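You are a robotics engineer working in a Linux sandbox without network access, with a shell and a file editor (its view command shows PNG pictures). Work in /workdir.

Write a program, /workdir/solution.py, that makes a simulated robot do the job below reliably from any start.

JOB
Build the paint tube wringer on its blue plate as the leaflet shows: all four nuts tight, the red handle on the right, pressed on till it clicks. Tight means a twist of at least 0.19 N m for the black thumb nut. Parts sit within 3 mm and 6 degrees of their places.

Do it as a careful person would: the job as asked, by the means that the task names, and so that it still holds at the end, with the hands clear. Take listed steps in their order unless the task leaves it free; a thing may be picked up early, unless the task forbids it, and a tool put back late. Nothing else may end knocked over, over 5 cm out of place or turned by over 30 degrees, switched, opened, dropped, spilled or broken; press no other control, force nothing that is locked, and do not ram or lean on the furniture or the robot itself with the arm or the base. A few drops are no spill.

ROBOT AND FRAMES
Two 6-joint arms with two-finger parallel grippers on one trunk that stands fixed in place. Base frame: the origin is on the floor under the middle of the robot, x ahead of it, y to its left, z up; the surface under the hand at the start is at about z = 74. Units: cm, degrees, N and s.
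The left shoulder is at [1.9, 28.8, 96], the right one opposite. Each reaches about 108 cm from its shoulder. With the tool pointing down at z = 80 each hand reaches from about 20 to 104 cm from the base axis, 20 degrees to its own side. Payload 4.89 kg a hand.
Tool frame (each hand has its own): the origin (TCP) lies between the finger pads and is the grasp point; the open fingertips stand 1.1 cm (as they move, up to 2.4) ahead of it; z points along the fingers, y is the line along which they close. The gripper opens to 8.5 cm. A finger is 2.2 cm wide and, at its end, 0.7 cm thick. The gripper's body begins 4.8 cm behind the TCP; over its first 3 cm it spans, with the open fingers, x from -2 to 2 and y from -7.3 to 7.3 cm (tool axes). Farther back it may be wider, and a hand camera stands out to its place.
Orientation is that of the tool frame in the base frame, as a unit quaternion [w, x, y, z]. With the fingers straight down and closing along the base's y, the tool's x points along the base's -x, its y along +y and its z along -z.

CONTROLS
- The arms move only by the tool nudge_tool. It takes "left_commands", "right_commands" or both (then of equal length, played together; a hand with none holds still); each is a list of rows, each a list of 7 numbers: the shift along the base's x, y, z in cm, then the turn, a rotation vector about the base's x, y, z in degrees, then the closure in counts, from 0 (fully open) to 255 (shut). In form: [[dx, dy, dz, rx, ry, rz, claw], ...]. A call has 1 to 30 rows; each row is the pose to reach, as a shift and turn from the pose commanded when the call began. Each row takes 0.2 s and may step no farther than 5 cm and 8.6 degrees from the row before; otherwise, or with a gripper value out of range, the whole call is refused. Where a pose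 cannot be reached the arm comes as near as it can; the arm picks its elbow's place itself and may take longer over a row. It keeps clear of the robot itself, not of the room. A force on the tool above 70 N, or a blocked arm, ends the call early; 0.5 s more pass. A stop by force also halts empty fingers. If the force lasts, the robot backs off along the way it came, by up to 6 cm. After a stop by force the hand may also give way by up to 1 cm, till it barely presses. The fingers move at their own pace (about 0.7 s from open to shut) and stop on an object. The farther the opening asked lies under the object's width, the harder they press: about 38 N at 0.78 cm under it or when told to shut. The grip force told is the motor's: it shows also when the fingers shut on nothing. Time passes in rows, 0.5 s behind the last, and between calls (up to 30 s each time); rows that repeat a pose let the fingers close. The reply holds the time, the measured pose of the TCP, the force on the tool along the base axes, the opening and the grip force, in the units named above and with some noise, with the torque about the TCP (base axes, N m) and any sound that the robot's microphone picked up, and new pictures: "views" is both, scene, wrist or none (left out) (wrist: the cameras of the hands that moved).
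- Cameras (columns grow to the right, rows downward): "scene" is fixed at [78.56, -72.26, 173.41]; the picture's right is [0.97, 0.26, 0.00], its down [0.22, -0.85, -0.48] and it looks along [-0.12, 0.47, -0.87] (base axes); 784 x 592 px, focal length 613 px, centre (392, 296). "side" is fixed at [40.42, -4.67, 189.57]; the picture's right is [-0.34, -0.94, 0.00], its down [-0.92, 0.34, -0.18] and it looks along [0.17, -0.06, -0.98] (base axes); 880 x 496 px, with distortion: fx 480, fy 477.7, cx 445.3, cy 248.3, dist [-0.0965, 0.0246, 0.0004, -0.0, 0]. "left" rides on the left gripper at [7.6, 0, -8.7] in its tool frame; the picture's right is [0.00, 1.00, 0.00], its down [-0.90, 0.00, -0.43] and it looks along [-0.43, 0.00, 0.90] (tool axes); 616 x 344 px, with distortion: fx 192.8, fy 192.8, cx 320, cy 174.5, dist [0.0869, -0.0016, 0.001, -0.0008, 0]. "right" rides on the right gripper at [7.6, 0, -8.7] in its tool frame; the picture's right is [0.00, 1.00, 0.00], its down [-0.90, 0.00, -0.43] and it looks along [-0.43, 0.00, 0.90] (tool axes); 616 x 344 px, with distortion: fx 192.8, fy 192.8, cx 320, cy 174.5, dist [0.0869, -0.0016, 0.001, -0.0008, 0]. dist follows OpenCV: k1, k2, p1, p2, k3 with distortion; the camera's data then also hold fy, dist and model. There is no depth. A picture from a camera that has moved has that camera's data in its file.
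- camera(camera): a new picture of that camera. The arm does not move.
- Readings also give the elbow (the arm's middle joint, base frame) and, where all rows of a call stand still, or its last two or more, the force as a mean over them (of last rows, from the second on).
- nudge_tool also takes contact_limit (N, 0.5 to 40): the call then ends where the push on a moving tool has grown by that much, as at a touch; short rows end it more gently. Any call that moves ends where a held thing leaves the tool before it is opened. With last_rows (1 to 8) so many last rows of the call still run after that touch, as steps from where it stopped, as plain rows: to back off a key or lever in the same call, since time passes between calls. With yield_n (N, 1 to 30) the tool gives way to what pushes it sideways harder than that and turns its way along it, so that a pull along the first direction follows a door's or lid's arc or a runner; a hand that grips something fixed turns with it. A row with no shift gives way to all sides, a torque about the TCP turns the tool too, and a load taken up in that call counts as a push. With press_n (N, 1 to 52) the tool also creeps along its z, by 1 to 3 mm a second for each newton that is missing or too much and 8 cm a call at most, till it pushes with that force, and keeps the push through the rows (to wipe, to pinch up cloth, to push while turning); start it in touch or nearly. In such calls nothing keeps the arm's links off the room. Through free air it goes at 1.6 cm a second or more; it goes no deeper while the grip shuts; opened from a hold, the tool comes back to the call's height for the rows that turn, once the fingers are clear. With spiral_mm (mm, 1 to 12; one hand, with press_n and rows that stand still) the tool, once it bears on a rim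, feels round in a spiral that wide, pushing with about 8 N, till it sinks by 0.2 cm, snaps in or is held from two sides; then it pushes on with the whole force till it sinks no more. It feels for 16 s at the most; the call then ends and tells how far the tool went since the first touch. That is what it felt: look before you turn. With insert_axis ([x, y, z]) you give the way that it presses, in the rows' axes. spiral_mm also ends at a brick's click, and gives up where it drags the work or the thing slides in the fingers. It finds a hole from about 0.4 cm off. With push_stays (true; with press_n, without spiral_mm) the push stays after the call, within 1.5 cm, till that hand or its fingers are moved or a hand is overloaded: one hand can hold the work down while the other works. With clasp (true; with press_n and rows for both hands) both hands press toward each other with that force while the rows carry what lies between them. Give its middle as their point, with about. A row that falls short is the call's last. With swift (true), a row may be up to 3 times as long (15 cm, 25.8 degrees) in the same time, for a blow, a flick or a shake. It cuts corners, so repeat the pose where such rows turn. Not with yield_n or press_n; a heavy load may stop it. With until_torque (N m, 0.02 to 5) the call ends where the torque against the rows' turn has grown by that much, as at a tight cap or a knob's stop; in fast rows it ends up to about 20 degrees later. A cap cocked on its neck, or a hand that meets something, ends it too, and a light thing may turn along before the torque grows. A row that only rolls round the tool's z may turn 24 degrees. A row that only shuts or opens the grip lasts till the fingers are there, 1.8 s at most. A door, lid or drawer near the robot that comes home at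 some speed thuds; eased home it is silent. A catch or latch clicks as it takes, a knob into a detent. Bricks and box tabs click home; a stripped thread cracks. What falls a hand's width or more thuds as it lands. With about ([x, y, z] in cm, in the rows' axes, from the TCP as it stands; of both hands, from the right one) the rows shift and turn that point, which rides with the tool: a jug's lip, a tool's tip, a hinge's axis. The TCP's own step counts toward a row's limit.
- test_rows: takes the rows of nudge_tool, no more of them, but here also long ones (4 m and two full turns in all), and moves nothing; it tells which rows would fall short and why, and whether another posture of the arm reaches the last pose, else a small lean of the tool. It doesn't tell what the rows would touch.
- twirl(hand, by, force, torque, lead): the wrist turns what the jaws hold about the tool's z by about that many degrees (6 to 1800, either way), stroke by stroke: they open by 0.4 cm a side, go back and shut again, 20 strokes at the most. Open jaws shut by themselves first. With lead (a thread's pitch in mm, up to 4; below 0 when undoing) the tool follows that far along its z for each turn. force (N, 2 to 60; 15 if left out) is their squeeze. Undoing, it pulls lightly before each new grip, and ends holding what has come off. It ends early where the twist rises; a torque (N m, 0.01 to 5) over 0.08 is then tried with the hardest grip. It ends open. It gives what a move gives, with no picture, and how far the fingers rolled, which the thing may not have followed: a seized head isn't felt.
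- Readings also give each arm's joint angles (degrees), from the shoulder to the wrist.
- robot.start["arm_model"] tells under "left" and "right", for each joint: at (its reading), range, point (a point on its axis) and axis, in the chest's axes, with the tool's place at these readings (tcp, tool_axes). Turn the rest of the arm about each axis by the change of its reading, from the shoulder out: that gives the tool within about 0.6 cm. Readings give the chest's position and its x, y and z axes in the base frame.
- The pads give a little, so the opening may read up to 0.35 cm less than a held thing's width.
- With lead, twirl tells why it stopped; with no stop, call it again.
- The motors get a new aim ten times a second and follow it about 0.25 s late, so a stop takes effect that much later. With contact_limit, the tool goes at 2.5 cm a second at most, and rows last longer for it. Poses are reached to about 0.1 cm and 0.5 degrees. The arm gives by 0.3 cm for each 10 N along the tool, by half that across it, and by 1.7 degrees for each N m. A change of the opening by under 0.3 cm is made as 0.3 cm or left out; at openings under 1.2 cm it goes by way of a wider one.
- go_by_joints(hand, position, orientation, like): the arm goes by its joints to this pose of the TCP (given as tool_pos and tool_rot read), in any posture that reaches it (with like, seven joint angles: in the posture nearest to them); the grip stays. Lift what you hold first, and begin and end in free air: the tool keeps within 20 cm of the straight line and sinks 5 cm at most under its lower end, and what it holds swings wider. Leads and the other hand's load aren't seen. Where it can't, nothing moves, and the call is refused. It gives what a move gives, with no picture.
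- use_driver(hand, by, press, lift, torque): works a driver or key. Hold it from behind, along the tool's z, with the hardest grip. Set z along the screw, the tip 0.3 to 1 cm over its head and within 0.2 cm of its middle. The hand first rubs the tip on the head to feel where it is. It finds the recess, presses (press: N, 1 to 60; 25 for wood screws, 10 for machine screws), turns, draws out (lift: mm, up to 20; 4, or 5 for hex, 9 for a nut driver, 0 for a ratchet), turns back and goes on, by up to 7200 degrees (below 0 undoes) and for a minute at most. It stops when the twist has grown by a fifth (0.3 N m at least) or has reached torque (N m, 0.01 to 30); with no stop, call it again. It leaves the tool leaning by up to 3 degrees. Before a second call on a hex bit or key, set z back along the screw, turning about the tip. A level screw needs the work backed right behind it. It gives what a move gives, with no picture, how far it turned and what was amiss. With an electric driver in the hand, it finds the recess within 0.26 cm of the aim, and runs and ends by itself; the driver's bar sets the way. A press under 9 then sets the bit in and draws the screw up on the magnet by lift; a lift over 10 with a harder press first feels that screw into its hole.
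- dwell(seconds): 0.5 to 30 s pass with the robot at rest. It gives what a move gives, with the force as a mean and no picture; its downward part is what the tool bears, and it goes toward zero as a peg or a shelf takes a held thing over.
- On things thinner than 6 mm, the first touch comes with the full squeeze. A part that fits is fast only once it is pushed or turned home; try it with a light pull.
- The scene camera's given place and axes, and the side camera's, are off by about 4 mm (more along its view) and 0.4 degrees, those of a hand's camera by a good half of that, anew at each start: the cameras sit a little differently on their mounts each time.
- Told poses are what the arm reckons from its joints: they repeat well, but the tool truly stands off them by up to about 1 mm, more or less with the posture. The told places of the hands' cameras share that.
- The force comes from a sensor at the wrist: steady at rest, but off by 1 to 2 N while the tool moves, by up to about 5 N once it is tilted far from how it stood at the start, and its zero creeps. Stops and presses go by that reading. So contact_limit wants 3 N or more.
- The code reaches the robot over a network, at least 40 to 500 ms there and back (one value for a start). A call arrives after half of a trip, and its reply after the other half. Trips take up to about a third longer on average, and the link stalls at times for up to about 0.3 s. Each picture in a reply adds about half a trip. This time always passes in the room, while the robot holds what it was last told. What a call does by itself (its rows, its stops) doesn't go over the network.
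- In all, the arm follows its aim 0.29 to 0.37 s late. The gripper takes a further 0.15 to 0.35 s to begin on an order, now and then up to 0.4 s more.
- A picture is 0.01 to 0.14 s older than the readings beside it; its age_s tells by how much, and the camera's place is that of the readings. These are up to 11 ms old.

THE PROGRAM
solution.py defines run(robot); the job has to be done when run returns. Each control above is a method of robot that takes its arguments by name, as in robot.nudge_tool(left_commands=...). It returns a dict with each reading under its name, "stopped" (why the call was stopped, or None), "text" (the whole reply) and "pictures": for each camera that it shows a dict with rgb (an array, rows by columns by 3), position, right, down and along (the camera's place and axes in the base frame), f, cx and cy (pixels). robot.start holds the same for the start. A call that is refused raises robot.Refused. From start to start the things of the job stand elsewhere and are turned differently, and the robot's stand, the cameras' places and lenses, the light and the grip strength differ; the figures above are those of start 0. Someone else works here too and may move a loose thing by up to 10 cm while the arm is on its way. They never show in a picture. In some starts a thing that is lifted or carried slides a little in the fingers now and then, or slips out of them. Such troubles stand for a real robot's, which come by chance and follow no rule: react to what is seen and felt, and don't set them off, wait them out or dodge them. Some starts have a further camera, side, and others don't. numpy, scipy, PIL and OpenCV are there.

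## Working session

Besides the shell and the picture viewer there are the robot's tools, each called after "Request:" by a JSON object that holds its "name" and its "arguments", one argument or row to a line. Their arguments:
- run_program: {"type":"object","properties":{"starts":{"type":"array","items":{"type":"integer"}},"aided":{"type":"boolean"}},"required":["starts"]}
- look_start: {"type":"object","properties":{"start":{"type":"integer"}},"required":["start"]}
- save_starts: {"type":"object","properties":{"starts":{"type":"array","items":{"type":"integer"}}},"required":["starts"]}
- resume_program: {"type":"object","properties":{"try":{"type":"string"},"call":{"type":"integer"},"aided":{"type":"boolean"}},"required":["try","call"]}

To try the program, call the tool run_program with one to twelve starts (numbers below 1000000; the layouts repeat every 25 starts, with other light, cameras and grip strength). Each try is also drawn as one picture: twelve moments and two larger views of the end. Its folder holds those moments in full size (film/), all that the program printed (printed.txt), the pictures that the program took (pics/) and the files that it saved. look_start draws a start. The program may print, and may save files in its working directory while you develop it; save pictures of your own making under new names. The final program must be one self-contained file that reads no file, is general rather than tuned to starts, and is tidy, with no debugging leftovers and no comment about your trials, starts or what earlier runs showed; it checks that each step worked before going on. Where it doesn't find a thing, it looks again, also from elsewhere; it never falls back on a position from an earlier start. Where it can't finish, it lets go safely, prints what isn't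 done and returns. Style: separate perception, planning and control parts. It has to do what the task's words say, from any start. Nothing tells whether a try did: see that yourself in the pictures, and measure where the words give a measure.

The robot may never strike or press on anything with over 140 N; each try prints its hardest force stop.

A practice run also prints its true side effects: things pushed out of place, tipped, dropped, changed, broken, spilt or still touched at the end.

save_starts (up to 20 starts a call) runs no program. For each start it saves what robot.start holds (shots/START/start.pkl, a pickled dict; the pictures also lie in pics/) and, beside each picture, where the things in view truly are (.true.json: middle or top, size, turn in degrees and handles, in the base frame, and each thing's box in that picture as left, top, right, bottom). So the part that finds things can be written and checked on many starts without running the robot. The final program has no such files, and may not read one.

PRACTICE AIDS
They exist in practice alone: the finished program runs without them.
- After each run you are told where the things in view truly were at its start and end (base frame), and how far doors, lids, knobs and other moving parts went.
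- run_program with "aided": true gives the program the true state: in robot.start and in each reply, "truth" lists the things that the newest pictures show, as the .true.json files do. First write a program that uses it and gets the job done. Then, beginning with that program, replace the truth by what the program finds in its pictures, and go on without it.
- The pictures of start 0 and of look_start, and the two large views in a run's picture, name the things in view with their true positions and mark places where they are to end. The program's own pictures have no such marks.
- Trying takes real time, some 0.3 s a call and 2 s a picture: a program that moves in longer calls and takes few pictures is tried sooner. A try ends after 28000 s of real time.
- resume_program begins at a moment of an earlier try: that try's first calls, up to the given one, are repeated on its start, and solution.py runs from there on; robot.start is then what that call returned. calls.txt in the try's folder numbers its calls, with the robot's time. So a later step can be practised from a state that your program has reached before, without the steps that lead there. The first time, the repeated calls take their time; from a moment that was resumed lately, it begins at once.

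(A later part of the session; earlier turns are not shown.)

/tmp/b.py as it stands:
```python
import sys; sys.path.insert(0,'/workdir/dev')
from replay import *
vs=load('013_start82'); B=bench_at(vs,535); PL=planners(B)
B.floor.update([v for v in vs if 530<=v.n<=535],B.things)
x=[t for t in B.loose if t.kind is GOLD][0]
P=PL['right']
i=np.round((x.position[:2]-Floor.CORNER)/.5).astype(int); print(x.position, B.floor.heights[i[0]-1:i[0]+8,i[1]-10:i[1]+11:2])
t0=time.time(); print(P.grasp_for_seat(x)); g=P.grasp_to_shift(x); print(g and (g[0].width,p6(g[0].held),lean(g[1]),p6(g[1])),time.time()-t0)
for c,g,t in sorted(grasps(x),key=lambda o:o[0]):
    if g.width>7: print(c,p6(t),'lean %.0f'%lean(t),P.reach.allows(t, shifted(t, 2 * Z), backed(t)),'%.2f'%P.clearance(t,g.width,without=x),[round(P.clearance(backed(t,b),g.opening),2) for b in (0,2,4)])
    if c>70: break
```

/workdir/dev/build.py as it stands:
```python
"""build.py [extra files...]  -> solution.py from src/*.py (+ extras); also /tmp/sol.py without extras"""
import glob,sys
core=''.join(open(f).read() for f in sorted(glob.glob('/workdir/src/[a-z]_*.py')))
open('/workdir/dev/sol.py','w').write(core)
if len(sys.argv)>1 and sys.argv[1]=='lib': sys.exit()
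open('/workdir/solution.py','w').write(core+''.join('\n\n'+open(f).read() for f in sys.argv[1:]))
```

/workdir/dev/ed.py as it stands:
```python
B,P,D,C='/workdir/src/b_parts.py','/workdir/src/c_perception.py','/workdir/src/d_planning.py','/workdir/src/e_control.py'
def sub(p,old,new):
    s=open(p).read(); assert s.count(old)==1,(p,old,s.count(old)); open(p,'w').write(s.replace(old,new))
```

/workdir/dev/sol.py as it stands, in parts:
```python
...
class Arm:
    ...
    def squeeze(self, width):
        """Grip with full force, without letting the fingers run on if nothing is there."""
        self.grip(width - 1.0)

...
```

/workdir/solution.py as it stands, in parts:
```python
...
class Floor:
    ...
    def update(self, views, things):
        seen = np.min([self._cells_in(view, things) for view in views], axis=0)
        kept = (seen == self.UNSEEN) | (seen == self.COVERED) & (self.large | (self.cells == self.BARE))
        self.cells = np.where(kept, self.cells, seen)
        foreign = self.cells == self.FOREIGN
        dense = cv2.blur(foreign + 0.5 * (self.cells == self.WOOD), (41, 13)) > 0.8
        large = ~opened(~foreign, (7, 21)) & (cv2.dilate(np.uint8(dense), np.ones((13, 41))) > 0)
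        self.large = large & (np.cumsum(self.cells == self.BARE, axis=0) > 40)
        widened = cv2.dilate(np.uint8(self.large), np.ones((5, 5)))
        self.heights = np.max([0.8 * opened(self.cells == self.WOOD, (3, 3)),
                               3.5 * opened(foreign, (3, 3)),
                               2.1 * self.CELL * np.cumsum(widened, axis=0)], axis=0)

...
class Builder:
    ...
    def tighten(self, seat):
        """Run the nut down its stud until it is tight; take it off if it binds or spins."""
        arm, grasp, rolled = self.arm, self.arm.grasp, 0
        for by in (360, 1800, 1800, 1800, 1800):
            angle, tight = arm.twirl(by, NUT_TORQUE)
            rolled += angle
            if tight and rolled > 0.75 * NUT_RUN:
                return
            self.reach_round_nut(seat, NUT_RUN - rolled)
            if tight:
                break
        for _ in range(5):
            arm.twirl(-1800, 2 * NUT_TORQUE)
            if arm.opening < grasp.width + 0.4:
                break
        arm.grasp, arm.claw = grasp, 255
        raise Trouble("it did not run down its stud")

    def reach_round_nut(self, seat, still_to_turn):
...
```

```bash
cd /workdir; export OMP_NUM_THREADS=1; cat > /tmp/e.py <<'E'
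import sys; sys.path.insert(0,'/workdir/dev')
from ed import *
sub(P,'2.1 * self.CELL * np.cumsum','2.4 * self.CELL * np.cumsum')
sub(C,'''            if arm.opening < grasp.width + 0.4:
                break
        arm.grasp, arm.claw = grasp, 255
''','''            if arm.opening < grasp.width + 0.4:
                arm.grasp = grasp
                arm.squeeze(grasp.width)
                break
''')
E
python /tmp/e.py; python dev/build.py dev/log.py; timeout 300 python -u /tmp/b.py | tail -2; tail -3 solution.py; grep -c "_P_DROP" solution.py
```

```text
None
(7.8, array([-0.8 ,  0.  ,  1.83,  0.  ,  5.  ,  0.  ]), np.float64(4.952118427660774), array([ 92.55, -27.44,  77.03,  -0.91, 175.06,   0.51])) 8.27396035194397
    try: _run(robot)
    except Exception: _note(traceback.format_exc()); raise
    finally: pickle.dump(_V, gzip.open('views.pkl', 'wb', 1)); print('calls', _S['n'], 'time', _S['t'], 'cpu %.0f' % time.process_time())
0
```

Request:
{"name": "run_program", "arguments": {
  "starts": [84,85,86,87,88,89,90,91,92,93,94,95],
  "aided": true
}}

```text
start 84: the program ran to its end; ended at 1950 s after 578 calls; force stops 0; side effects: none; picture: runs/014_start84/film.png
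truly, at the start (base frame, cm): wringer cheek middle [80.3, 16.3, 77.1], turned -118.0 degrees; bronze bearing block middle [65.5, 2.1, 74.7], turned 129.0 degrees; black spacer block middle [79.7, 3.8, 75.2], turned 36.0 degrees; white bearing block middle [65.0, 21.3, 74.7], turned 41.0 degrees; red bridge bar middle [67.0, -26.5, 76.1], turned -90.0 degrees; wringer cheek middle [83.7, -18.4, 77.1], turned -138.0 degrees; bronze bearing block middle [71.7, 5.7, 74.7], turned -39.0 degrees; black spacer block middle [58.5, 20.1, 75.2], turned 53.0 degrees; white bearing block middle [85.3, 28.3, 74.7], turned -99.0 degrees; red bridge bar middle [67.0, -31.3, 76.1], turned -90.0 degrees; silver roller middle [76.6, -31.5, 76.7], turned 162.0 degrees; gold roller middle [82.3, -31.6, 76.7], turned 142.0 degrees; black thumb nut middle [59.3, -22.6, 74.6], turned 171.0 degrees; black thumb nut middle [69.8, -37.0, 75.4], turned -90.0 degrees; black thumb nut middle [67.8, -43.7, 75.4], turned -7.0 degrees; black thumb nut middle [75.3, -44.0, 74.6], turned 169.0 degrees
truly, at the end (base frame, cm): wringer cheek middle [73.5, -14.3, 77.9], turned -90.0 degrees; bronze bearing block middle [73.5, -3.7, 76.3], turned 90.0 degrees; black spacer block middle [73.5, -3.7, 78.3], turned 90.0 degrees; white bearing block middle [73.5, -3.7, 80.3], turned 90.0 degrees; red bridge bar middle [73.6, -3.7, 81.6], turned -90.0 degrees; wringer cheek middle [73.5, -3.7, 77.9], turned -90.0 degrees; bronze bearing block middle [73.5, -14.3, 76.3], turned -90.0 degrees; black spacer block middle [73.5, -14.3, 78.3], turned 90.0 degrees; white bearing block middle [73.5, -14.3, 80.3], turned -90.0 degrees; red bridge bar middle [73.6, -14.4, 81.6], turned -90.0 degrees; silver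 roller middle [73.5, -9.0, 77.1], turned -8.0 degrees; gold roller middle [73.5, -9.7, 79.6], turned 178.0 degrees; black thumb nut middle [76.1, -3.7, 82.7], turned 148.0 degrees; black thumb nut middle [76.1, -14.3, 82.7], turned -89.0 degrees; black thumb nut middle [70.9, -3.7, 82.7], turned -10.0 degrees; black thumb nut middle [70.9, -14.3, 82.7], turned 166.0 degrees
The wringer is built.
calls 578 time 1950.1 cpu 147

start 85: the program ran to its end; ended at 2222 s after 644 calls; force stops 0; side effects: none; picture: runs/014_start85/film.png
truly, at the start (base frame, cm): wringer cheek middle [66.1, 21.2, 77.1], turned -31.0 degrees; bronze bearing block middle [79.1, 19.8, 74.7], turned -167.0 degrees; black spacer block middle [91.9, 23.1, 75.2], turned 102.0 degrees; white bearing block middle [77.6, 33.6, 74.7], turned -25.0 degrees; red bridge bar middle [69.4, -26.1, 76.1], turned -104.0 degrees; wringer cheek middle [81.3, 12.3, 77.1], turned 109.0 degrees; bronze bearing block middle [64.6, 4.1, 74.7], turned -105.0 degrees; black spacer block middle [62.8, -2.2, 75.2], turned 92.0 degrees; white bearing block middle [84.8, -11.9, 74.7], turned -146.0 degrees; red bridge bar middle [68.2, -30.8, 76.1], turned -104.0 degrees; silver roller middle [81.7, -27.3, 76.7], turned 152.0 degrees; gold roller middle [87.3, -28.4, 76.7], turned 132.0 degrees; black thumb nut middle [52.9, -25.9, 74.6], turned -166.0 degrees; black thumb nut middle [69.6, -37.0, 75.4], turned -104.0 degrees; black thumb nut middle [64.5, -39.9, 75.4], turned 156.0 degrees; black thumb nut middle [68.3, -42.3, 75.4], turned -104.0 degrees
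truly, at the end (base frame, cm): wringer cheek middle [73.5, -14.3, 77.9], turned 90.0 degrees; bronze bearing block middle [73.6, -14.3, 76.3], turned 90.0 degrees; black spacer block middle [73.5, -14.3, 78.3], turned 90.0 degrees; white bearing block middle [73.5, -14.3, 80.3], turned -90.0 degrees; red bridge bar middle [73.6, -3.7, 81.6], turned -90.0 degrees; wringer cheek middle [73.5, -3.7, 77.9], turned -90.0 degrees; bronze bearing block middle [73.5, -3.7, 76.3], turned -90.0 degrees; black spacer block middle [73.5, -3.6, 78.3], turned 90.0 degrees; white bearing block middle [73.5, -3.6, 80.3], turned -90.0 degrees; red bridge bar middle [73.5, -14.3, 81.6], turned -90.0 degrees; silver roller middle [73.5, -9.1, 77.1], turned 8.0 degrees; gold roller middle [73.5, -9.6, 79.6], turned 180.0 degrees; black thumb nut middle [76.1, -3.7, 82.7], turned 179.0 degrees; black thumb nut middle [76.1, -14.3, 82.7], turned -107.0 degrees; black thumb nut middle [70.9, -3.7, 82.7], turned 147.0 degrees; black thumb nut middle [70.9, -14.3, 82.7], turned -110.0 degrees
red bar: it has slipped out of the fingers
The wringer is built.
calls 644 time 2221.4 cpu 154

start 86: the program ran to its end; ended at 1646 s after 511 calls; force stops 0; side effects: none; picture: runs/014_start86/film.png
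truly, at the start (base frame, cm): wringer cheek middle [74.3, 8.1, 77.1], turned -108.0 degrees; bronze bearing block middle [78.4, -7.4, 74.7], turned 110.0 degrees; black spacer block middle [47.3, 11.4, 75.2], turned 49.0 degrees; white bearing block middle [57.1, -17.5, 74.7], turned -147.0 degrees; red bridge bar middle [49.2, -26.9, 76.1], turned -90.0 degrees; wringer cheek middle [69.4, 0.3, 77.1], turned -111.0 degrees; bronze bearing block middle [77.3, -18.4, 74.7], turned 160.0 degrees; black spacer block middle [41.1, -2.4, 75.2], turned 147.0 degrees; white bearing block middle [57.6, -2.4, 74.7], turned 120.0 degrees; red bridge bar middle [49.2, -31.7, 76.1], turned -90.0 degrees; silver roller middle [74.7, -41.7, 76.7], turned 155.0 degrees; gold roller middle [80.3, -42.5, 76.7], turned 135.0 degrees; black thumb nut middle [61.1, -39.6, 74.6], turned 105.0 degrees; black thumb nut middle [52.0, -37.4, 75.4], turned -90.0 degrees; black thumb nut middle [46.5, -45.0, 75.4], turned 40.0 degrees; black thumb nut middle [52.6, -44.3, 75.4], turned 83.0 degrees
truly, at the end (base frame, cm): wringer cheek middle [68.5, -24.3, 77.9], turned -90.0 degrees; bronze bearing block middle [68.5, -24.3, 76.3], turned 90.0 degrees; black spacer block middle [68.5, -24.3, 78.3], turned 90.0 degrees; white bearing block middle [68.5, -13.7, 80.3], turned -90.0 degrees; red bridge bar middle [68.5, -13.7, 81.6], turned -90.0 degrees; wringer cheek middle [68.5, -13.7, 77.9], turned -90.0 degrees; bronze bearing block middle [68.6, -13.7, 76.3], turned 90.0 degrees; black spacer block middle [68.5, -13.7, 78.3], turned 90.0 degrees; white bearing block middle [68.5, -24.3, 80.3], turned 90.0 degrees; red bridge bar middle [68.4, -24.3, 81.6], turned -89.0 degrees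; silver roller middle [68.5, -19.0, 77.1], turned 102.0 degrees; gold roller middle [68.5, -19.6, 79.6], turned 88.0 degrees; black thumb nut middle [71.1, -13.7, 82.7], turned 102.0 degrees; black thumb nut middle [71.1, -24.3, 82.7], turned -83.0 degrees; black thumb nut middle [65.9, -24.3, 82.7], turned 46.0 degrees; black thumb nut middle [65.9, -13.7, 82.7], turned 77.0 degrees
The wringer is built.
calls 511 time 1645.5 cpu 123

start 87: the program ran to its end; ended at 2021 s after 604 calls; force stops 0; side effects: none; picture: runs/014_start87/film.png
truly, at the start (base frame, cm): wringer cheek middle [91.3, -24.7, 77.1], turned -21.0 degrees; bronze bearing block middle [86.4, -8.3, 74.7], turned 49.0 degrees; black spacer block middle [60.4, -14.7, 75.2], turned 28.0 degrees; white bearing block middle [74.3, -7.8, 74.7], turned 84.0 degrees; red bridge bar middle [72.0, -41.5, 76.1], turned -90.0 degrees; wringer cheek middle [91.4, 13.2, 77.1], turned -122.0 degrees; bronze bearing block middle [59.0, 10.4, 74.7], turned 152.0 degrees; black spacer block middle [85.6, -2.0, 75.2], turned -63.0 degrees; white bearing block middle [78.9, 7.7, 74.7], turned -116.0 degrees; red bridge bar middle [72.0, -46.3, 76.1], turned -90.0 degrees; silver roller middle [82.9, -42.8, 76.7], turned 135.0 degrees; gold roller middle [87.9, -45.5, 76.7], turned 115.0 degrees; black thumb nut middle [59.2, -45.3, 74.6], turned 77.0 degrees; black thumb nut middle [73.9, -50.1, 75.4], turned 144.0 degrees; black thumb nut middle [53.9, -43.8, 74.6], turned 101.0 degrees; black thumb nut middle [74.8, -57.5, 75.4], turned -90.0 degrees
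truly, at the end (base frame, cm): wringer cheek middle [78.6, -18.7, 77.9], turned 90.0 degrees; bronze bearing block middle [78.6, -18.7, 76.3], turned 89.0 degrees; black spacer block middle [78.6, -18.6, 78.3], turned 90.0 degrees; white bearing block middle [78.6, -18.6, 80.3], turned 90.0 degrees; red bridge bar middle [78.5, -18.7, 81.6], turned -90.0 degrees; wringer cheek middle [78.6, -29.3, 77.9], turned -90.0 degrees; bronze bearing block middle [78.6, -29.3, 76.3], turned 90.0 degrees; black spacer block middle [78.5, -29.3, 78.3], turned -90.0 degrees; white bearing block middle [78.5, -29.3, 80.3], turned -90.0 degrees; red bridge bar middle [78.5, -29.3, 81.6], turned -90.0 degrees; silver roller middle [78.6, -24.0, 77.1], turned 1.0 degrees; gold roller middle [78.5, -24.6, 79.6], turned 51.0 degrees; black thumb nut middle [81.1, -29.3, 82.7], turned 74.0 degrees; black thumb nut middle [81.1, -18.7, 82.7], turned -162.0 degrees; black thumb nut middle [75.9, -18.7, 82.7], turned 90.0 degrees; black thumb nut middle [75.9, -29.3, 82.7], turned -132.0 degrees
cheek: it has slipped out of the fingers
bronze block: it has slipped out of the fingers
thumb nut: it is no longer where it was
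The wringer is built.
calls 604 time 2021.1 cpu 175

start 88: the program ran to its end; ended at 1956 s after 609 calls; force stops 0; side effects: none; picture: runs/014_start88/film.png
truly, at the start (base frame, cm): wringer cheek middle [78.9, 15.1, 77.1], turned 115.0 degrees; bronze bearing block middle [85.4, 8.9, 74.7], turned -41.0 degrees; black spacer block middle [71.7, 14.3, 75.2], turned -76.0 degrees; white bearing block middle [85.6, 1.8, 74.7], turned -161.0 degrees; red bridge bar middle [68.4, -26.4, 76.1], turned -92.0 degrees; wringer cheek middle [62.5, 2.4, 77.1], turned -41.0 degrees; bronze bearing block middle [91.7, 27.3, 74.7], turned -141.0 degrees; black spacer block middle [74.9, 30.6, 75.2], turned -124.0 degrees; white bearing block middle [57.3, 15.1, 74.7], turned 130.0 degrees; red bridge bar middle [68.2, -31.2, 76.1], turned -92.0 degrees; silver roller middle [79.7, -30.2, 76.7], turned 146.0 degrees; gold roller middle [85.1, -31.9, 76.7], turned 126.0 degrees; black thumb nut middle [59.6, -24.1, 74.6], turned -96.0 degrees; black thumb nut middle [70.9, -37.0, 75.4], turned -92.0 degrees; black thumb nut middle [58.6, -45.6, 74.6], turned 146.0 degrees; black thumb nut middle [70.7, -42.5, 75.4], turned -92.0 degrees
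truly, at the end (base frame, cm): wringer cheek middle [73.6, -14.3, 77.9], turned 90.0 degrees; bronze bearing block middle [73.5, -3.7, 76.3], turned -90.0 degrees; black spacer block middle [73.5, -3.7, 78.3], turned -90.0 degrees; white bearing block middle [73.5, -3.7, 80.3], turned 90.0 degrees; red bridge bar middle [73.6, -3.6, 81.6], turned -90.0 degrees; wringer cheek middle [73.5, -3.7, 77.9], turned 90.0 degrees; bronze bearing block middle [73.5, -14.4, 76.3], turned -90.0 degrees; black spacer block middle [73.5, -14.3, 78.3], turned -90.0 degrees; white bearing block middle [73.5, -14.3, 80.3], turned 90.0 degrees; red bridge bar middle [73.5, -14.3, 81.6], turned -90.0 degrees; silver roller middle [73.6, -9.0, 77.1], turned 171.0 degrees; gold roller middle [73.5, -9.6, 79.6], turned 106.0 degrees; black thumb nut middle [76.1, -3.7, 82.7], turned -116.0 degrees; black thumb nut middle [76.1, -14.3, 82.7], turned -92.0 degrees; black thumb nut middle [70.9, -14.3, 82.7], turned 137.0 degrees; black thumb nut middle [70.9, -3.7, 82.7], turned -97.0 degrees
The wringer is built.
calls 609 time 1956.1 cpu 148

start 89: the program ran to its end; ended at 1911 s after 584 calls; force stops 0; side effects: none; picture: runs/014_start89/film.png
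truly, at the start (base frame, cm): wringer cheek middle [69.3, 17.0, 77.1], turned 107.0 degrees; bronze bearing block middle [61.1, -3.0, 74.7], turned 135.0 degrees; black spacer block middle [66.8, 28.3, 75.2], turned 64.0 degrees; white bearing block middle [52.3, -8.4, 74.7], turned 140.0 degrees; red bridge bar middle [67.0, -26.5, 76.1], turned -90.0 degrees; wringer cheek middle [92.6, 21.0, 77.1], turned -132.0 degrees; bronze bearing block middle [72.2, 7.1, 74.7], turned -47.0 degrees; black spacer block middle [83.8, -1.7, 75.2], turned -167.0 degrees; white bearing block middle [59.8, -10.7, 74.7], turned 60.0 degrees; red bridge bar middle [67.0, -31.3, 76.1], turned -90.0 degrees; silver roller middle [76.2, -32.5, 76.7], turned 158.0 degrees; gold roller middle [81.8, -32.9, 76.7], turned 138.0 degrees; black thumb nut middle [48.8, -26.2, 74.6], turned 12.0 degrees; black thumb nut middle [67.2, -34.6, 75.4], turned 1.0 degrees; black thumb nut middle [54.8, -41.8, 74.6], turned 81.0 degrees; black thumb nut middle [69.8, -42.5, 75.4], turned -90.0 degrees
truly, at the end (base frame, cm): wringer cheek middle [73.5, -3.7, 77.9], turned 90.0 degrees; bronze bearing block middle [73.5, -3.8, 76.3], turned 90.0 degrees; black spacer block middle [73.5, -14.3, 78.3], turned 90.0 degrees; white bearing block middle [73.5, -14.3, 80.3], turned 90.0 degrees; red bridge bar middle [73.5, -3.7, 81.6], turned -90.0 degrees; wringer cheek middle [73.5, -14.4, 77.9], turned -90.0 degrees; bronze bearing block middle [73.5, -14.4, 76.3], turned -89.0 degrees; black spacer block middle [73.5, -3.7, 78.3], turned 90.0 degrees; white bearing block middle [73.5, -3.7, 80.3], turned 90.0 degrees; red bridge bar middle [73.5, -14.3, 81.6], turned -89.0 degrees; silver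 roller middle [73.5, -9.0, 77.1], turned 17.0 degrees; gold roller middle [73.5, -9.6, 79.6], turned 178.0 degrees; black thumb nut middle [76.1, -3.7, 82.7], turned -4.0 degrees; black thumb nut middle [76.1, -14.3, 82.7], turned 3.0 degrees; black thumb nut middle [70.9, -14.3, 82.7], turned 77.0 degrees; black thumb nut middle [70.9, -3.7, 82.7], turned -95.0 degrees
The wringer is built.
calls 584 time 1911.0 cpu 142

start 90: the program ran to its end; ended at 1947 s after 579 calls; force stops 0; side effects: none; picture: runs/014_start90/film.png
truly, at the start (base frame, cm): wringer cheek middle [84.9, -19.7, 77.1], turned 176.0 degrees; bronze bearing block middle [72.7, 25.1, 74.7], turned 172.0 degrees; black spacer block middle [67.1, 7.0, 75.2], turned 151.0 degrees; white bearing block middle [85.7, 12.8, 74.7], turned -110.0 degrees; red bridge bar middle [58.3, -26.1, 76.1], turned -99.0 degrees; wringer cheek middle [68.5, 14.4, 77.1], turned -91.0 degrees; bronze bearing block middle [66.5, 21.5, 74.7], turned 43.0 degrees; black spacer block middle [85.5, -1.0, 75.2], turned -78.0 degrees; white bearing block middle [73.4, 7.6, 74.7], turned -90.0 degrees; red bridge bar middle [57.6, -30.8, 76.1], turned -99.0 degrees; silver roller middle [78.8, -34.2, 76.7], turned 176.0 degrees; gold roller middle [84.3, -33.0, 76.7], turned 156.0 degrees; black thumb nut middle [51.7, -36.9, 75.4], turned -72.0 degrees; black thumb nut middle [56.6, -35.6, 75.4], turned 141.0 degrees; black thumb nut middle [53.1, -41.5, 75.4], turned -99.0 degrees; black thumb nut middle [60.5, -45.4, 75.1], turned -109.0 degrees
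truly, at the end (base frame, cm): wringer cheek middle [73.5, -3.7, 77.9], turned -90.0 degrees; bronze bearing block middle [73.6, -14.3, 76.3], turned 90.0 degrees; black spacer block middle [73.5, -14.3, 78.3], turned 90.0 degrees; white bearing block middle [73.5, -14.3, 80.3], turned -90.0 degrees; red bridge bar middle [73.6, -3.7, 81.6], turned -89.0 degrees; wringer cheek middle [73.5, -14.3, 77.9], turned -90.0 degrees; bronze bearing block middle [73.5, -3.7, 76.3], turned 90.0 degrees; black spacer block middle [73.5, -3.7, 78.3], turned -90.0 degrees; white bearing block middle [73.5, -3.7, 80.3], turned -90.0 degrees; red bridge bar middle [73.6, -14.3, 81.6], turned -90.0 degrees; silver roller middle [73.5, -9.0, 77.1], turned 100.0 degrees; gold roller middle [73.5, -9.6, 79.6], turned 98.0 degrees; black thumb nut middle [76.1, -14.3, 82.7], turned -74.0 degrees; black thumb nut middle [76.1, -3.7, 82.7], turned 126.0 degrees; black thumb nut middle [70.9, -3.7, 82.7], turned -102.0 degrees; black thumb nut middle [70.9, -14.3, 82.7], turned -53.0 degrees
white block: it has slipped out of the fingers
The wringer is built.
calls 579 time 1947.4 cpu 157

start 91: the program ran to its end; ended at 1923 s after 572 calls; force stops 0; side effects: none; picture: runs/014_start91/film.png
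truly, at the start (base frame, cm): wringer cheek middle [72.1, -0.6, 77.1], turned -8.0 degrees; bronze bearing block middle [85.1, -19.7, 74.7], turned 34.0 degrees; black spacer block middle [57.7, -24.0, 75.2], turned 66.0 degrees; white bearing block middle [58.1, -6.7, 74.7], turned 121.0 degrees; red bridge bar middle [69.6, -46.0, 76.1], turned -99.0 degrees; wringer cheek middle [82.2, 0.2, 77.1], turned -42.0 degrees; bronze bearing block middle [79.5, -7.0, 74.7], turned 104.0 degrees; black spacer block middle [68.5, -8.7, 75.2], turned -89.0 degrees; white bearing block middle [70.5, 16.8, 74.7], turned -43.0 degrees; red bridge bar middle [68.9, -50.8, 76.1], turned -99.0 degrees; silver roller middle [79.1, -43.9, 76.7], turned 152.0 degrees; gold roller middle [84.7, -45.0, 76.7], turned 132.0 degrees; black thumb nut middle [54.5, -47.9, 74.6], turned -106.0 degrees; black thumb nut middle [70.8, -56.8, 75.4], turned -99.0 degrees; black thumb nut middle [56.2, -60.0, 74.6], turned -15.0 degrees; black thumb nut middle [65.7, -58.7, 75.4], turned 70.0 degrees
truly, at the end (base frame, cm): wringer cheek middle [73.5, -18.7, 77.9], turned 90.0 degrees; bronze bearing block middle [73.6, -18.7, 76.3], turned 90.0 degrees; black spacer block middle [73.5, -18.7, 78.3], turned 90.0 degrees; white bearing block middle [73.5, -18.7, 80.3], turned 90.0 degrees; red bridge bar middle [73.5, -18.7, 81.6], turned -90.0 degrees; wringer cheek middle [73.5, -29.3, 77.9], turned -90.0 degrees; bronze bearing block middle [73.5, -29.3, 76.3], turned 90.0 degrees; black spacer block middle [73.5, -29.3, 78.3], turned -90.0 degrees; white bearing block middle [73.5, -29.3, 80.3], turned -90.0 degrees; red bridge bar middle [73.6, -29.3, 81.6], turned -90.0 degrees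; silver roller middle [73.5, -24.0, 77.1], turned 146.0 degrees; gold roller middle [73.5, -24.6, 79.6], turned 164.0 degrees; black thumb nut middle [76.1, -18.7, 82.7], turned -93.0 degrees; black thumb nut middle [76.1, -29.3, 82.7], turned -85.0 degrees; black thumb nut middle [70.9, -29.3, 82.7], turned -6.0 degrees; black thumb nut middle [70.9, -18.7, 82.7], turned 79.0 degrees
white block: it has slipped out of the fingers
The wringer is built.
calls 572 time 1923.0 cpu 156

start 92: the program ran to its end; ended at 2002 s after 642 calls; force stops 0; side effects: none; picture: runs/014_start92/film.png
truly, at the start (base frame, cm): wringer cheek middle [74.0, 12.5, 77.1], turned -53.0 degrees; bronze bearing block middle [60.2, 12.7, 74.7], turned 119.0 degrees; black spacer block middle [53.7, 3.5, 75.2], turned 139.0 degrees; white bearing block middle [72.5, 5.8, 74.7], turned 52.0 degrees; red bridge bar middle [64.9, -26.1, 76.1], turned -87.0 degrees; wringer cheek middle [61.3, -7.0, 77.1], turned 156.0 degrees; bronze bearing block middle [84.1, 7.3, 74.7], turned 179.0 degrees; black spacer block middle [79.1, 4.6, 75.2], turned 23.0 degrees; white bearing block middle [67.2, 27.3, 74.7], turned 65.0 degrees; red bridge bar middle [65.2, -30.9, 76.1], turned -87.0 degrees; silver roller middle [80.0, -28.2, 76.7], turned 162.0 degrees; gold roller middle [85.6, -28.4, 76.7], turned 142.0 degrees; black thumb nut middle [44.0, -26.2, 74.6], turned -153.0 degrees; black thumb nut middle [68.3, -36.4, 75.4], turned -87.0 degrees; black thumb nut middle [64.4, -43.1, 75.4], turned 80.0 degrees; black thumb nut middle [77.5, -38.3, 74.6], turned 33.0 degrees
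truly, at the end (base frame, cm): wringer cheek middle [73.5, -14.4, 77.9], turned 90.0 degrees; bronze bearing block middle [73.5, -14.4, 76.3], turned 90.0 degrees; black spacer block middle [73.5, -14.4, 78.3], turned 90.0 degrees; white bearing block middle [73.5, -3.7, 80.3], turned 90.0 degrees; red bridge bar middle [73.4, -3.8, 81.6], turned 90.0 degrees; wringer cheek middle [73.5, -3.7, 77.9], turned -90.0 degrees; bronze bearing block middle [73.5, -3.7, 76.3], turned 90.0 degrees; black spacer block middle [73.5, -3.7, 78.3], turned -90.0 degrees; white bearing block middle [73.5, -14.4, 80.3], turned 90.0 degrees; red bridge bar middle [73.5, -14.4, 81.6], turned -89.0 degrees; silver roller middle [73.5, -9.1, 77.1], turned 12.0 degrees; gold roller middle [73.5, -9.7, 79.6], turned 50.0 degrees; black thumb nut middle [70.9, -3.7, 82.7], turned -174.0 degrees; black thumb nut middle [76.1, -3.7, 82.7], turned -99.0 degrees; black thumb nut middle [70.9, -14.3, 82.7], turned 76.0 degrees; black thumb nut middle [76.1, -14.3, 82.7], turned 35.0 degrees
white block: it has slipped out of the fingers
white block: it has slipped out of the fingers
The wringer is built.
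calls 642 time 2001.8 cpu 180

start 93: the program ran to its end; ended at 1897 s after 559 calls; force stops 0; side effects: none; picture: runs/014_start93/film.png
truly, at the start (base frame, cm): wringer cheek middle [80.0, -3.0, 77.1], turned -23.0 degrees; bronze bearing block middle [90.2, -11.7, 74.7], turned 147.0 degrees; black spacer block middle [74.6, -4.6, 75.2], turned 93.0 degrees; white bearing block middle [68.9, 3.4, 74.7], turned 65.0 degrees; red bridge bar middle [72.5, -40.9, 76.1], turned -92.0 degrees; wringer cheek middle [88.7, -1.2, 77.1], turned -90.0 degrees; bronze bearing block middle [88.0, -20.0, 74.7], turned -17.0 degrees; black spacer block middle [75.6, 8.1, 75.2], turned -147.0 degrees; white bearing block middle [87.3, 13.0, 74.7], turned -126.0 degrees; red bridge bar middle [72.3, -45.7, 76.1], turned -92.0 degrees; silver roller middle [84.0, -36.5, 76.7], turned 126.0 degrees; gold roller middle [88.5, -39.9, 76.7], turned 106.0 degrees; black thumb nut middle [56.8, -34.8, 74.6], turned 176.0 degrees; black thumb nut middle [74.8, -51.5, 75.4], turned -92.0 degrees; black thumb nut middle [57.3, -41.4, 74.6], turned -72.0 degrees; black thumb nut middle [76.2, -59.4, 75.4], turned -172.0 degrees
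truly, at the end (base frame, cm): wringer cheek middle [78.5, -13.7, 77.9], turned 90.0 degrees; bronze bearing block middle [78.5, -24.3, 76.3], turned 90.0 degrees; black spacer block middle [78.5, -13.6, 78.3], turned 90.0 degrees; white bearing block middle [78.5, -13.6, 80.3], turned 90.0 degrees; red bridge bar middle [78.5, -13.7, 81.6], turned -90.0 degrees; wringer cheek middle [78.5, -24.3, 77.9], turned -90.0 degrees; bronze bearing block middle [78.5, -13.7, 76.3], turned -90.0 degrees; black spacer block middle [78.5, -24.2, 78.3], turned -90.0 degrees; white bearing block middle [78.5, -24.3, 80.3], turned -90.0 degrees; red bridge bar middle [78.5, -24.3, 81.6], turned -90.0 degrees; silver roller middle [78.5, -19.0, 77.1], turned 31.0 degrees; gold roller middle [78.5, -19.6, 79.6], turned 68.0 degrees; black thumb nut middle [81.1, -13.7, 82.7], turned 158.0 degrees; black thumb nut middle [75.9, -13.7, 82.7], turned -97.0 degrees; black thumb nut middle [81.1, -24.3, 82.7], turned -77.0 degrees; black thumb nut middle [75.9, -24.3, 82.7], turned -165.0 degrees
The wringer is built.
calls 559 time 1896.8 cpu 147

start 94: the program ran to its end; ended at 2154 s after 593 calls; force stops 0; side effects: none; picture: runs/014_start94/film.png
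truly, at the start (base frame, cm): wringer cheek middle [66.9, -2.8, 77.1], turned 32.0 degrees; bronze bearing block middle [80.2, 10.0, 74.7], turned -12.0 degrees; black spacer block middle [77.4, 30.3, 75.2], turned -76.0 degrees; white bearing block middle [87.2, -13.6, 74.7], turned -51.0 degrees; red bridge bar middle [71.8, -29.2, 76.1], turned -95.0 degrees; wringer cheek middle [62.2, -15.3, 77.1], turned 110.0 degrees; bronze bearing block middle [86.8, 8.7, 74.7], turned 135.0 degrees; black spacer block middle [89.4, 1.9, 75.2], turned -140.0 degrees; white bearing block middle [57.8, 17.2, 74.7], turned 52.0 degrees; red bridge bar middle [71.4, -34.0, 76.1], turned -95.0 degrees; silver roller middle [83.4, -28.5, 76.7], turned -179.0 degrees; gold roller middle [88.8, -26.8, 76.7], turned 161.0 degrees; black thumb nut middle [55.3, -35.3, 74.6], turned 10.0 degrees; black thumb nut middle [73.7, -39.9, 75.4], turned -95.0 degrees; black thumb nut middle [67.4, -48.1, 75.0], turned 5.0 degrees; black thumb nut middle [84.9, -44.3, 74.6], turned 101.0 degrees
truly, at the end (base frame, cm): wringer cheek middle [78.5, -3.6, 77.9], turned 90.0 degrees; bronze bearing block middle [78.5, -3.6, 76.3], turned -90.0 degrees; black spacer block middle [78.6, -14.3, 78.3], turned -90.0 degrees; white bearing block middle [78.6, -3.6, 80.3], turned -90.0 degrees; red bridge bar middle [78.5, -3.7, 81.6], turned -90.0 degrees; wringer cheek middle [78.6, -14.4, 77.9], turned 90.0 degrees; bronze bearing block middle [78.6, -14.3, 76.3], turned 90.0 degrees; black spacer block middle [78.6, -3.6, 78.3], turned -90.0 degrees; white bearing block middle [78.6, -14.4, 80.3], turned 90.0 degrees; red bridge bar middle [78.5, -14.3, 81.6], turned -90.0 degrees; silver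 roller middle [78.6, -9.0, 77.1], turned 41.0 degrees; gold roller middle [78.6, -9.5, 79.6], turned 79.0 degrees; black thumb nut middle [81.1, -14.3, 82.7], turned 6.0 degrees; black thumb nut middle [81.1, -3.7, 82.7], turned -93.0 degrees; black thumb nut middle [75.9, -14.3, 82.7], turned 93.0 degrees; black thumb nut middle [75.9, -3.7, 82.7], turned 94.0 degrees
The wringer is built.
calls 593 time 2153.5 cpu 138

start 95: the program ran to its end; ended at 2116 s after 671 calls; force stops 0; side effects: none; picture: runs/014_start95/film.png
truly, at the start (base frame, cm): wringer cheek middle [75.9, -2.7, 77.1], turned 103.0 degrees; bronze bearing block middle [59.8, 10.6, 74.7], turned -47.0 degrees; black spacer block middle [63.3, -25.9, 75.2], turned -143.0 degrees; white bearing block middle [78.1, -33.2, 74.7], turned 70.0 degrees; red bridge bar middle [73.8, -40.0, 76.1], turned -85.0 degrees; wringer cheek middle [91.6, -25.0, 77.1], turned -175.0 degrees; bronze bearing block middle [66.3, -8.6, 74.7], turned 179.0 degrees; black spacer block middle [65.6, -16.8, 75.2], turned 0.0 degrees; white bearing block middle [88.2, -16.1, 74.7], turned 167.0 degrees; red bridge bar middle [74.2, -44.8, 76.1], turned -85.0 degrees; silver roller middle [84.9, -43.7, 76.7], turned 159.0 degrees; gold roller middle [90.6, -44.1, 76.7], turned 139.0 degrees; black thumb nut middle [58.5, -31.7, 74.6], turned -51.0 degrees; black thumb nut middle [78.6, -48.6, 75.4], turned 154.0 degrees; black thumb nut middle [62.1, -43.0, 74.6], turned 64.0 degrees; black thumb nut middle [77.9, -55.7, 75.4], turned -85.0 degrees
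truly, at the end (base frame, cm): wringer cheek middle [78.5, -13.7, 77.9], turned 90.0 degrees; bronze bearing block middle [78.5, -24.3, 76.3], turned -90.0 degrees; black spacer block middle [78.5, -24.3, 78.3], turned -90.0 degrees; white bearing block middle [78.5, -24.3, 80.3], turned 90.0 degrees; red bridge bar middle [78.6, -13.6, 81.6], turned -90.0 degrees; wringer cheek middle [78.5, -24.3, 77.9], turned -90.0 degrees; bronze bearing block middle [78.6, -13.7, 76.3], turned 90.0 degrees; black spacer block middle [78.5, -13.7, 78.3], turned -90.0 degrees; white bearing block middle [78.5, -13.7, 80.3], turned 90.0 degrees; red bridge bar middle [78.5, -24.3, 81.6], turned -90.0 degrees; silver roller middle [78.5, -19.1, 77.1], turned 1.0 degrees; gold roller middle [78.5, -19.6, 79.6], turned 44.0 degrees; black thumb nut middle [81.1, -13.7, 82.7], turned -76.0 degrees; black thumb nut middle [75.9, -13.7, 82.7], turned 148.0 degrees; black thumb nut middle [81.1, -24.3, 82.7], turned 62.0 degrees; black thumb nut middle [75.9, -24.3, 82.7], turned -88.0 degrees
cheek: it did not go down into its seat
The wringer is built.
calls 671 time 2116.4 cpu 229
```

```bash
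cd /workdir; cp -r src /workdir/dev/src_014; export OMP_NUM_THREADS=1; cat dev/slips.py; python dev/slips.py 014 2>&1 | cut -c1-260
```

```text
import sys,glob,re
for f in sorted(glob.glob(f'/workdir/runs/{sys.argv[1]}*/trace.txt')):
    L=open(f).read().split('\n'); g=loc=inf=None; drop=False; last=''
    for l in L:
        if '= locate' in l: loc=l
        if re.search(r'= grasp_\w+ \[',l): g=l; drop=False
        if '= in_fingers' in l and 'pick_up' in last: inf=l
        if '! DROP' in l: drop=True
        if l.startswith('#'): last=l
        if 'TROUBLE' in l and ('slipped' in l or 'left the tool' in l or 'not close' in l or 'met some' in l) and not drop:
            print(f[18:25],re.sub(r' \[.*tilt(\d+) sc.*',r' t\1',loc[12:]),re.search(r'Grasp\(.*?\)',g)[0][6:].replace('  ',' '),'|',re.sub(r' \[.*?\] yaw\S+',' ',last.split(' F ')[0])[:70], l[12:34])
start85 red bar t0 [  0.   0.   1.09 127.28 -127.28  0. ] w7.6 o8.5 seat1) | #455 1182s r fit>lower_into>line_up>go>move  ln1  it has slipped out of
start87 cheek t0 [ 0.   0.   2.04 127.28 127.28  0. ] w7.6 o8.5 seat0) | #81 224s l fetch>set_down>go>move  ln0  it has slipped out of
start87 bronze block t0 [ 0.   0.   1.87  0.  180.   0. ] w2.4 o3.6 seat1) | #152 436s r fit>lower_into>line_up>go>move  ln0  it has slipped out of
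start90 white block t0 [ 0.   0.   2.37 180.  -0.   0. ] w2.4 o3.6 seat1) | #281 652s r fit>lower_into>line_up>go>move  ln0  it has slipped out of
start91 white block t0 [ 0.   0.   2.37 180.  -0.   0. ] w2.4 o3.6 seat1) | #263 603s r fit>lower_into>line_up>go>move  ln0  it has slipped out of
start92 white block t0 [ 0.   0.   2.37  0.  180.   0. ] w2.4 o3.6 seat0) | #328 734s l fetch>set_down>go>move  ln0  it has slipped out of
start92 white block t1 [ 0.   0.   2.37 180.  -0.   0. ] w2.4 o3.6 seat1) | #353 798s r fit>lower_into>line_up>go>move  ln1  it has slipped out of
```

```bash
cd /workdir; n=$(grep -n "did not go down" runs/014_start95/trace.txt | head -1 | cut -d: -f1); sed -n "$((n-45)),$((n+30))p" runs/014_start95/trace.txt | cut -c1-250
```

```text
      thumb nut [ 77.8  -55.71  75.64   0.     0.    -0.37] tilt0 sc0.76 ev125 TRUE-[ 0.1   0.01 -0.24] tilt 0
      black spacer [ 63.31 -25.84  75.31  -0.     0.   127.23] tilt0 sc0.74 ev330 TRUE-[-0.01 -0.06 -0.11] tilt 0
      thumb nut [ 78.56 -48.57  75.5    0.     0.    -5.64] tilt0 sc0.73 ev113 TRUE-[ 0.04 -0.03 -0.1 ] tilt 0
      white block [ 88.08 -16.08  74.79  -0.    -0.    76.09] tilt0 sc0.71 ev245 TRUE-[ 0.12 -0.02 -0.09] tilt 0
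      silver roller [ 84.86 -43.66  76.72  -0.    -0.     4.8 ] tilt0 sc0.71 ev203 TRUE-[ 0.04 -0.04 -0.02] tilt 90
      cheek [75.92 -2.65 77.18 -0.    0.   12.97] tilt0 sc0.71 ev425 TRUE-[-0.02 -0.05 -0.08] tilt 0
      bronze block [59.76 10.57 74.77 -0.    0.   43.41] tilt0 sc0.69 ev365 TRUE-[ 0.04  0.03 -0.07] tilt 0
      gold roller [ 90.49 -43.27  76.74  -0.    -0.     4.86] tilt0 sc0.65 ev177 TRUE-[ 0.11 -0.83 -0.04] tilt 90
      bronze block [66.26 -8.64 74.82  0.   -0.   88.37] tilt0 sc0.61 ev296 TRUE-[ 0.04  0.04 -0.12] tilt 0
      cheek [ 82.9  -43.58  77.21  -0.    -0.    93.97] tilt0 sc0.31 ev-21 TRUE-[ 8.7  18.58 -0.11] tilt 0 cpu43.6
#39 102s r find>inspect>look_from>go>move [75.89 -2.63 89.02] yaw149 ln0 F [ 0.4 -0.2 -0.2] w 0.0 
#40 104s r find>inspect>look_from>go>creep>move [75.95 -2.63 85.15] yaw149 ln0 F [-0.1  0.2  0.5] w 0.0 
#41 106s r find>inspect>look_from>grip [75.95 -2.63 85.15] yaw149 ln0 F [-0.4  0.  -0.1] w 8.53 
#42 107s r find>inspect>look_from>look [75.95 -2.63 85.15] yaw149 ln0 F [-0.1 -0.1  0.1] w 8.53 
#43 112s r find>inspect>look_from>go>move [75.95 -2.62 85.18] yaw30 ln0 F [-0.1  0.2 -0.2] w 8.53 
#44 113s r find>inspect>look_from>look [75.95 -2.63 85.19] yaw30 ln0 F [-0.4  0.2 -0.2] w 8.53 
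   = locate cheek [75.95 -2.63 77.24 -0.    0.   12.57] tilt0 sc0.66 ev205 TRUE-[-0.05 -0.07 -0.14] tilt 0 cpu10.0
   = grasp_for_seat [Grasp([   0.      0.      2.04  127.28 -127.28    0.  ] w7.6 o8.5 seat1), [  75.95   -2.63   79.28  140.45 -112.58   -0.  ]] cpu0.1
#45 126s r fetch>pick_up>go>move [75.92 -2.62 85.18] yaw103 ln0 F [-0.6 -0.5 -0.6] w 8.53 
#46 128s r fetch>pick_up>go>creep>move [75.96 -2.66 83.3 ] yaw103 ln0 F [-0.7  0.2  0.4] w 8.53 
#47 129s r fetch>pick_up>look [75.96 -2.66 83.31] yaw103 ln0 F [-0.5 -0.1  0.1] w 8.53 
   = seen_again cheek [75.93 -2.62 77.23 -0.    0.   12.62] tilt0 sc0.66 ev0 TRUE-[-0.03 -0.08 -0.13] tilt 0 cpu0.0
#48 130s r fetch>pick_up>settle>creep>move [75.93 -2.65 82.45] yaw102 ln1 F [-0.7 -0.1 -0.2] w 8.53 
#49 131s r fetch>pick_up>settle>creep>move [75.91 -2.65 82.46] yaw103 ln0 F [-0.3 -0.3  0.1] w 8.53 
#50 132s r fetch>pick_up>settle>creep>move [75.99 -2.58 82.53] yaw102 ln0 F [-0.4  0.1 -0.5] w 8.53 
#51 135s r fetch>pick_up>feel [75.9  -2.58 79.21] yaw103 ln0 F [-0.4 -0.4  0.2] w 8.53 
#52 136s r fetch>pick_up>squeeze>grip [75.89 -2.58 79.25] yaw102 ln0 F [-0.6 -0.2  1. ] w 7.62 
#53 137s r fetch>pick_up>look [75.89 -2.58 79.25] yaw102 ln0 F [-0.9 -0.7  1. ] w 7.62 
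   = in_fingers cheek d[-0.02  0.01  0.1 ] r[ 0.01 -0.02 -0.06] hits0.57 TRUE-[ 0.01 -0.09 -0.07] tilt 0 cpu0.0
#54 139s r fetch>pick_up>lift>move [75.87 -2.59 81.32] yaw103 ln0 F [-0.5  0.3 -0.2] w 7.62 
   = seat_pose [  78.48  -13.64   79.98  127.25 -127.29    0.02] cpu0.0
#55 142s r fit>lower_into>line_up>go>move [ 78.43 -13.52  89.98] yaw90 ln1 F [-2.6  4.7 -1.1] w 7.62 
#56 143s r fit>lower_into>line_up>allow_for_slide>look [ 78.43 -13.52  89.98] yaw90 ln1 F [-2.2  4.8 -0.9] w 7.62 
   = in_fingers cheek d[-0.23  0.    0.4 ] r[-0.06 -0.09  0.1 ] hits0.37 TRUE-[ 0.    0.19 -1.6 ] tilt 10 cpu0.0
   = in_fingers cheek d[-0.27  0.    0.1 ] r[-0.06  0.07  0.09] hits0.37 TRUE-[ 0.    0.16 -1.55] tilt 10 cpu0.0
   = in_fingers cheek d[-0.22 -0.    0.43] r[0.04 1.93 0.04] hits0.36 TRUE-[ 0.01  0.19 -0.88] tilt 10 cpu0.0
   = in_fingers cheek d[-0.3   0.    0.58] r[ 0.05 -1.13  0.04] hits0.40 TRUE-[ 0.01  0.11 -0.38] tilt 10 cpu0.0
   = slide np.float64(0.06500849740869512) cpu0.1
   = seat_pose [  78.48  -13.64   79.98  127.25 -127.29    0.02] cpu0.0
#57 144s r fit>lower_into>line_up>settle>creep>move [ 78.57 -13.72  89.24] yaw90 ln0 F [-0.9  4.3  1.1] w 7.62 
#58 145s r fit>lower_into>line_up>settle>creep>move [ 78.48 -13.66  88.92] yaw90 ln0 F [ 0.7  3.5 -0.4] w 7.62 
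#59 147s r fit>lower_into>line_up>settle>creep>move [ 78.5  -13.64  88.94] yaw90 ln0 F [-0.3  1.6 -0.5] w 7.62 
#60 148s r fit>lower_into>feel [ 78.39 -13.61  88.25] yaw90 ln1 F [-0.6  1.2 -2.3] w 7.62 ['stopped in row 4 (right hand): the force on the tool changed by as much as was asked; the commanded pose now l']
#61 157s r fit>lower_into>feel_round [ 78.39 -12.45  82.24] yaw89 ln2 F [-0.7  0.3  1. ] w 7.62 ['the right tool went since the first touch: [-0.07, 1.05, -5.25]', 'stopped in row 3 (right hand): it sank and bears again, or is held from two sides; th
#62 160s r fit>lower_into>lift>move [ 78.42 -12.43  88.96] yaw89 ln2 F [-0.8 -0.2 -2.6] w 7.62 
   ! TROUBLE it did not go down into its seat
#63 161s r recover>lift>move [ 78.4  -12.42  90.97] yaw89 ln2 F [-0.7  0.4 -2. ] w 7.62 
   = set_down_pose [  77.      1.05   79.18  127.27 -127.27    0.02] cpu0.0
#64 164s r recover>set_down>go>move [76.98  1.02 90.97] yaw90 ln0 F [-0.5 -0.3 -1.7] w 7.62 
#65 168s r recover>set_down>go>creep>move [77.02  1.01 82.23] yaw90 ln0 F [-0.7  0.8 -1.4] w 7.62 
#66 169s r recover>set_down>look [77.03  1.01 82.24] yaw90 ln0 F [-0.9  0.5 -1.4] w 7.62 
#67 171s r recover>set_down>lower_and_leave>feel [77.07  1.04 81.25] yaw90 ln0 F [-0.3  0.5  0.8] w 7.62 ['stopped in row 7 (right hand): the force on the tool changed by as much as was asked; the commanded pose now l']
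#68 172s r recover>set_down>lower_and_leave>let_go>grip [77.07  1.05 81.26] yaw90 ln0 F [-0.3  0.3 -0.2] w 8.53 
#69 174s r recover>set_down>lower_and_leave>withdraw>move [77.04  1.04 85.71] yaw90 ln0 F [-1.   0.3 -0.6] w 8.53 
#70 177s r find>inspect>look_from>go>move [77.03  1.06 87.31] yaw151 ln0 F [-0.8  0.2 -0.7] w 8.53 
#71 178s r find>inspect>look_from>grip [77.03  1.05 87.31] yaw151 ln0 F [-0.6  0.5 -0.5] w 8.53 
#72 179s r find>inspect>look_from>look [77.03  1.05 87.31] yaw151 ln0 F [-0.6  0.5 -0.6] w 8.53 
#73 184s r find>inspect>look_from>go>move [77.1   0.97 87.32] yaw31 ln0 F [-0.5 -0.1 -0.5] w 8.53 
#74 185s r find>inspect>look_from>look [77.1   0.97 87.29] yaw31 ln0 F [-0.5  0.2 -0.5] w 8.53 
   = locate cheek [77.04  0.33 79.18 -0.    0.   -4.93] tilt0 sc0.00 ev-0 TRUE-[ 0.06 -0.93 -4.38] tilt 90 cpu4.9
#75 194s r find>look_around>look_from>go>move [77.08  1.01 89.05] yaw-79 ln0 F [-0.7  0.1 -0.1] w 8.53 
#76 195s r find>look_around>look_from>look [77.08  1.01 89.05] yaw-79 ln0 F [-0.9  0.3 -0.5] w 8.53 
#77 199s r find>look_around>look_from>go>move [77.06  1.04 89.05] yaw31 ln0 F [-0.8  0.2  0. ] w 8.53 
#78 200s r find>look_around>look_from>look [77.06  1.04 89.06] yaw31 ln0 F [-1.   0.2 -0.1] w 8.53 
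#79 205s r find>look_around>look_from>go>move [77.1   1.02 89.07] yaw141 ln0 F [-0.8  0.5 -1. ] w 8.53 
#80 206s r find>look_around>look_from>look [77.1   1.02 89.07] yaw141 ln0 F [-0.8  0.4 -0.9] w 8.53 
   = search 
      cheek [ 82.9  -43.58  77.21  -0.    -0.    93.97] tilt0 sc0.31 ev-21 TRUE-[ 8.7  18.58 -0.11] tilt 0
      cheek [77.05 -0.57 74.89 90.    0.25  0.25] tilt90 sc0.81 ev406 TRUE-[ 0.05 -0.03 -0.09] tilt 90 cpu8.1
#81 216s r find>inspect>look_from>go>move [77.05 -0.58 89.05] yaw150 ln0 F [ 0.1  0.4 -0.5] w 8.53 
#82 219s r find>inspect>look_from>go>creep>move [77.03 -0.59 82.87] yaw150 ln0 F [-0.2  0.4  0.5] w 8.53 
#83 220s r find>inspect>look_from>look [77.03 -0.59 82.89] yaw150 ln0 F [0.  0.4 0.4] w 8.53 
#84 224s r find>inspect>look_from>go>move [77.03 -0.6  82.87] yaw30 ln0 F [-0.8  0.3 -0.5] w 8.53 
#85 225s r find>inspect>look_from>look [77.03 -0.6  82.87] yaw30 ln0 F [-1.   0.5 -0.4] w 8.53 
   = locate cheek [77.06 -0.52 74.86 90.    0.28  0.28] tilt90 sc0.83 ev368 TRUE-[ 0.04 -0.08 -0.06] tilt 90 cpu4.5
   = grasp_for_seat None cpu0.1
```

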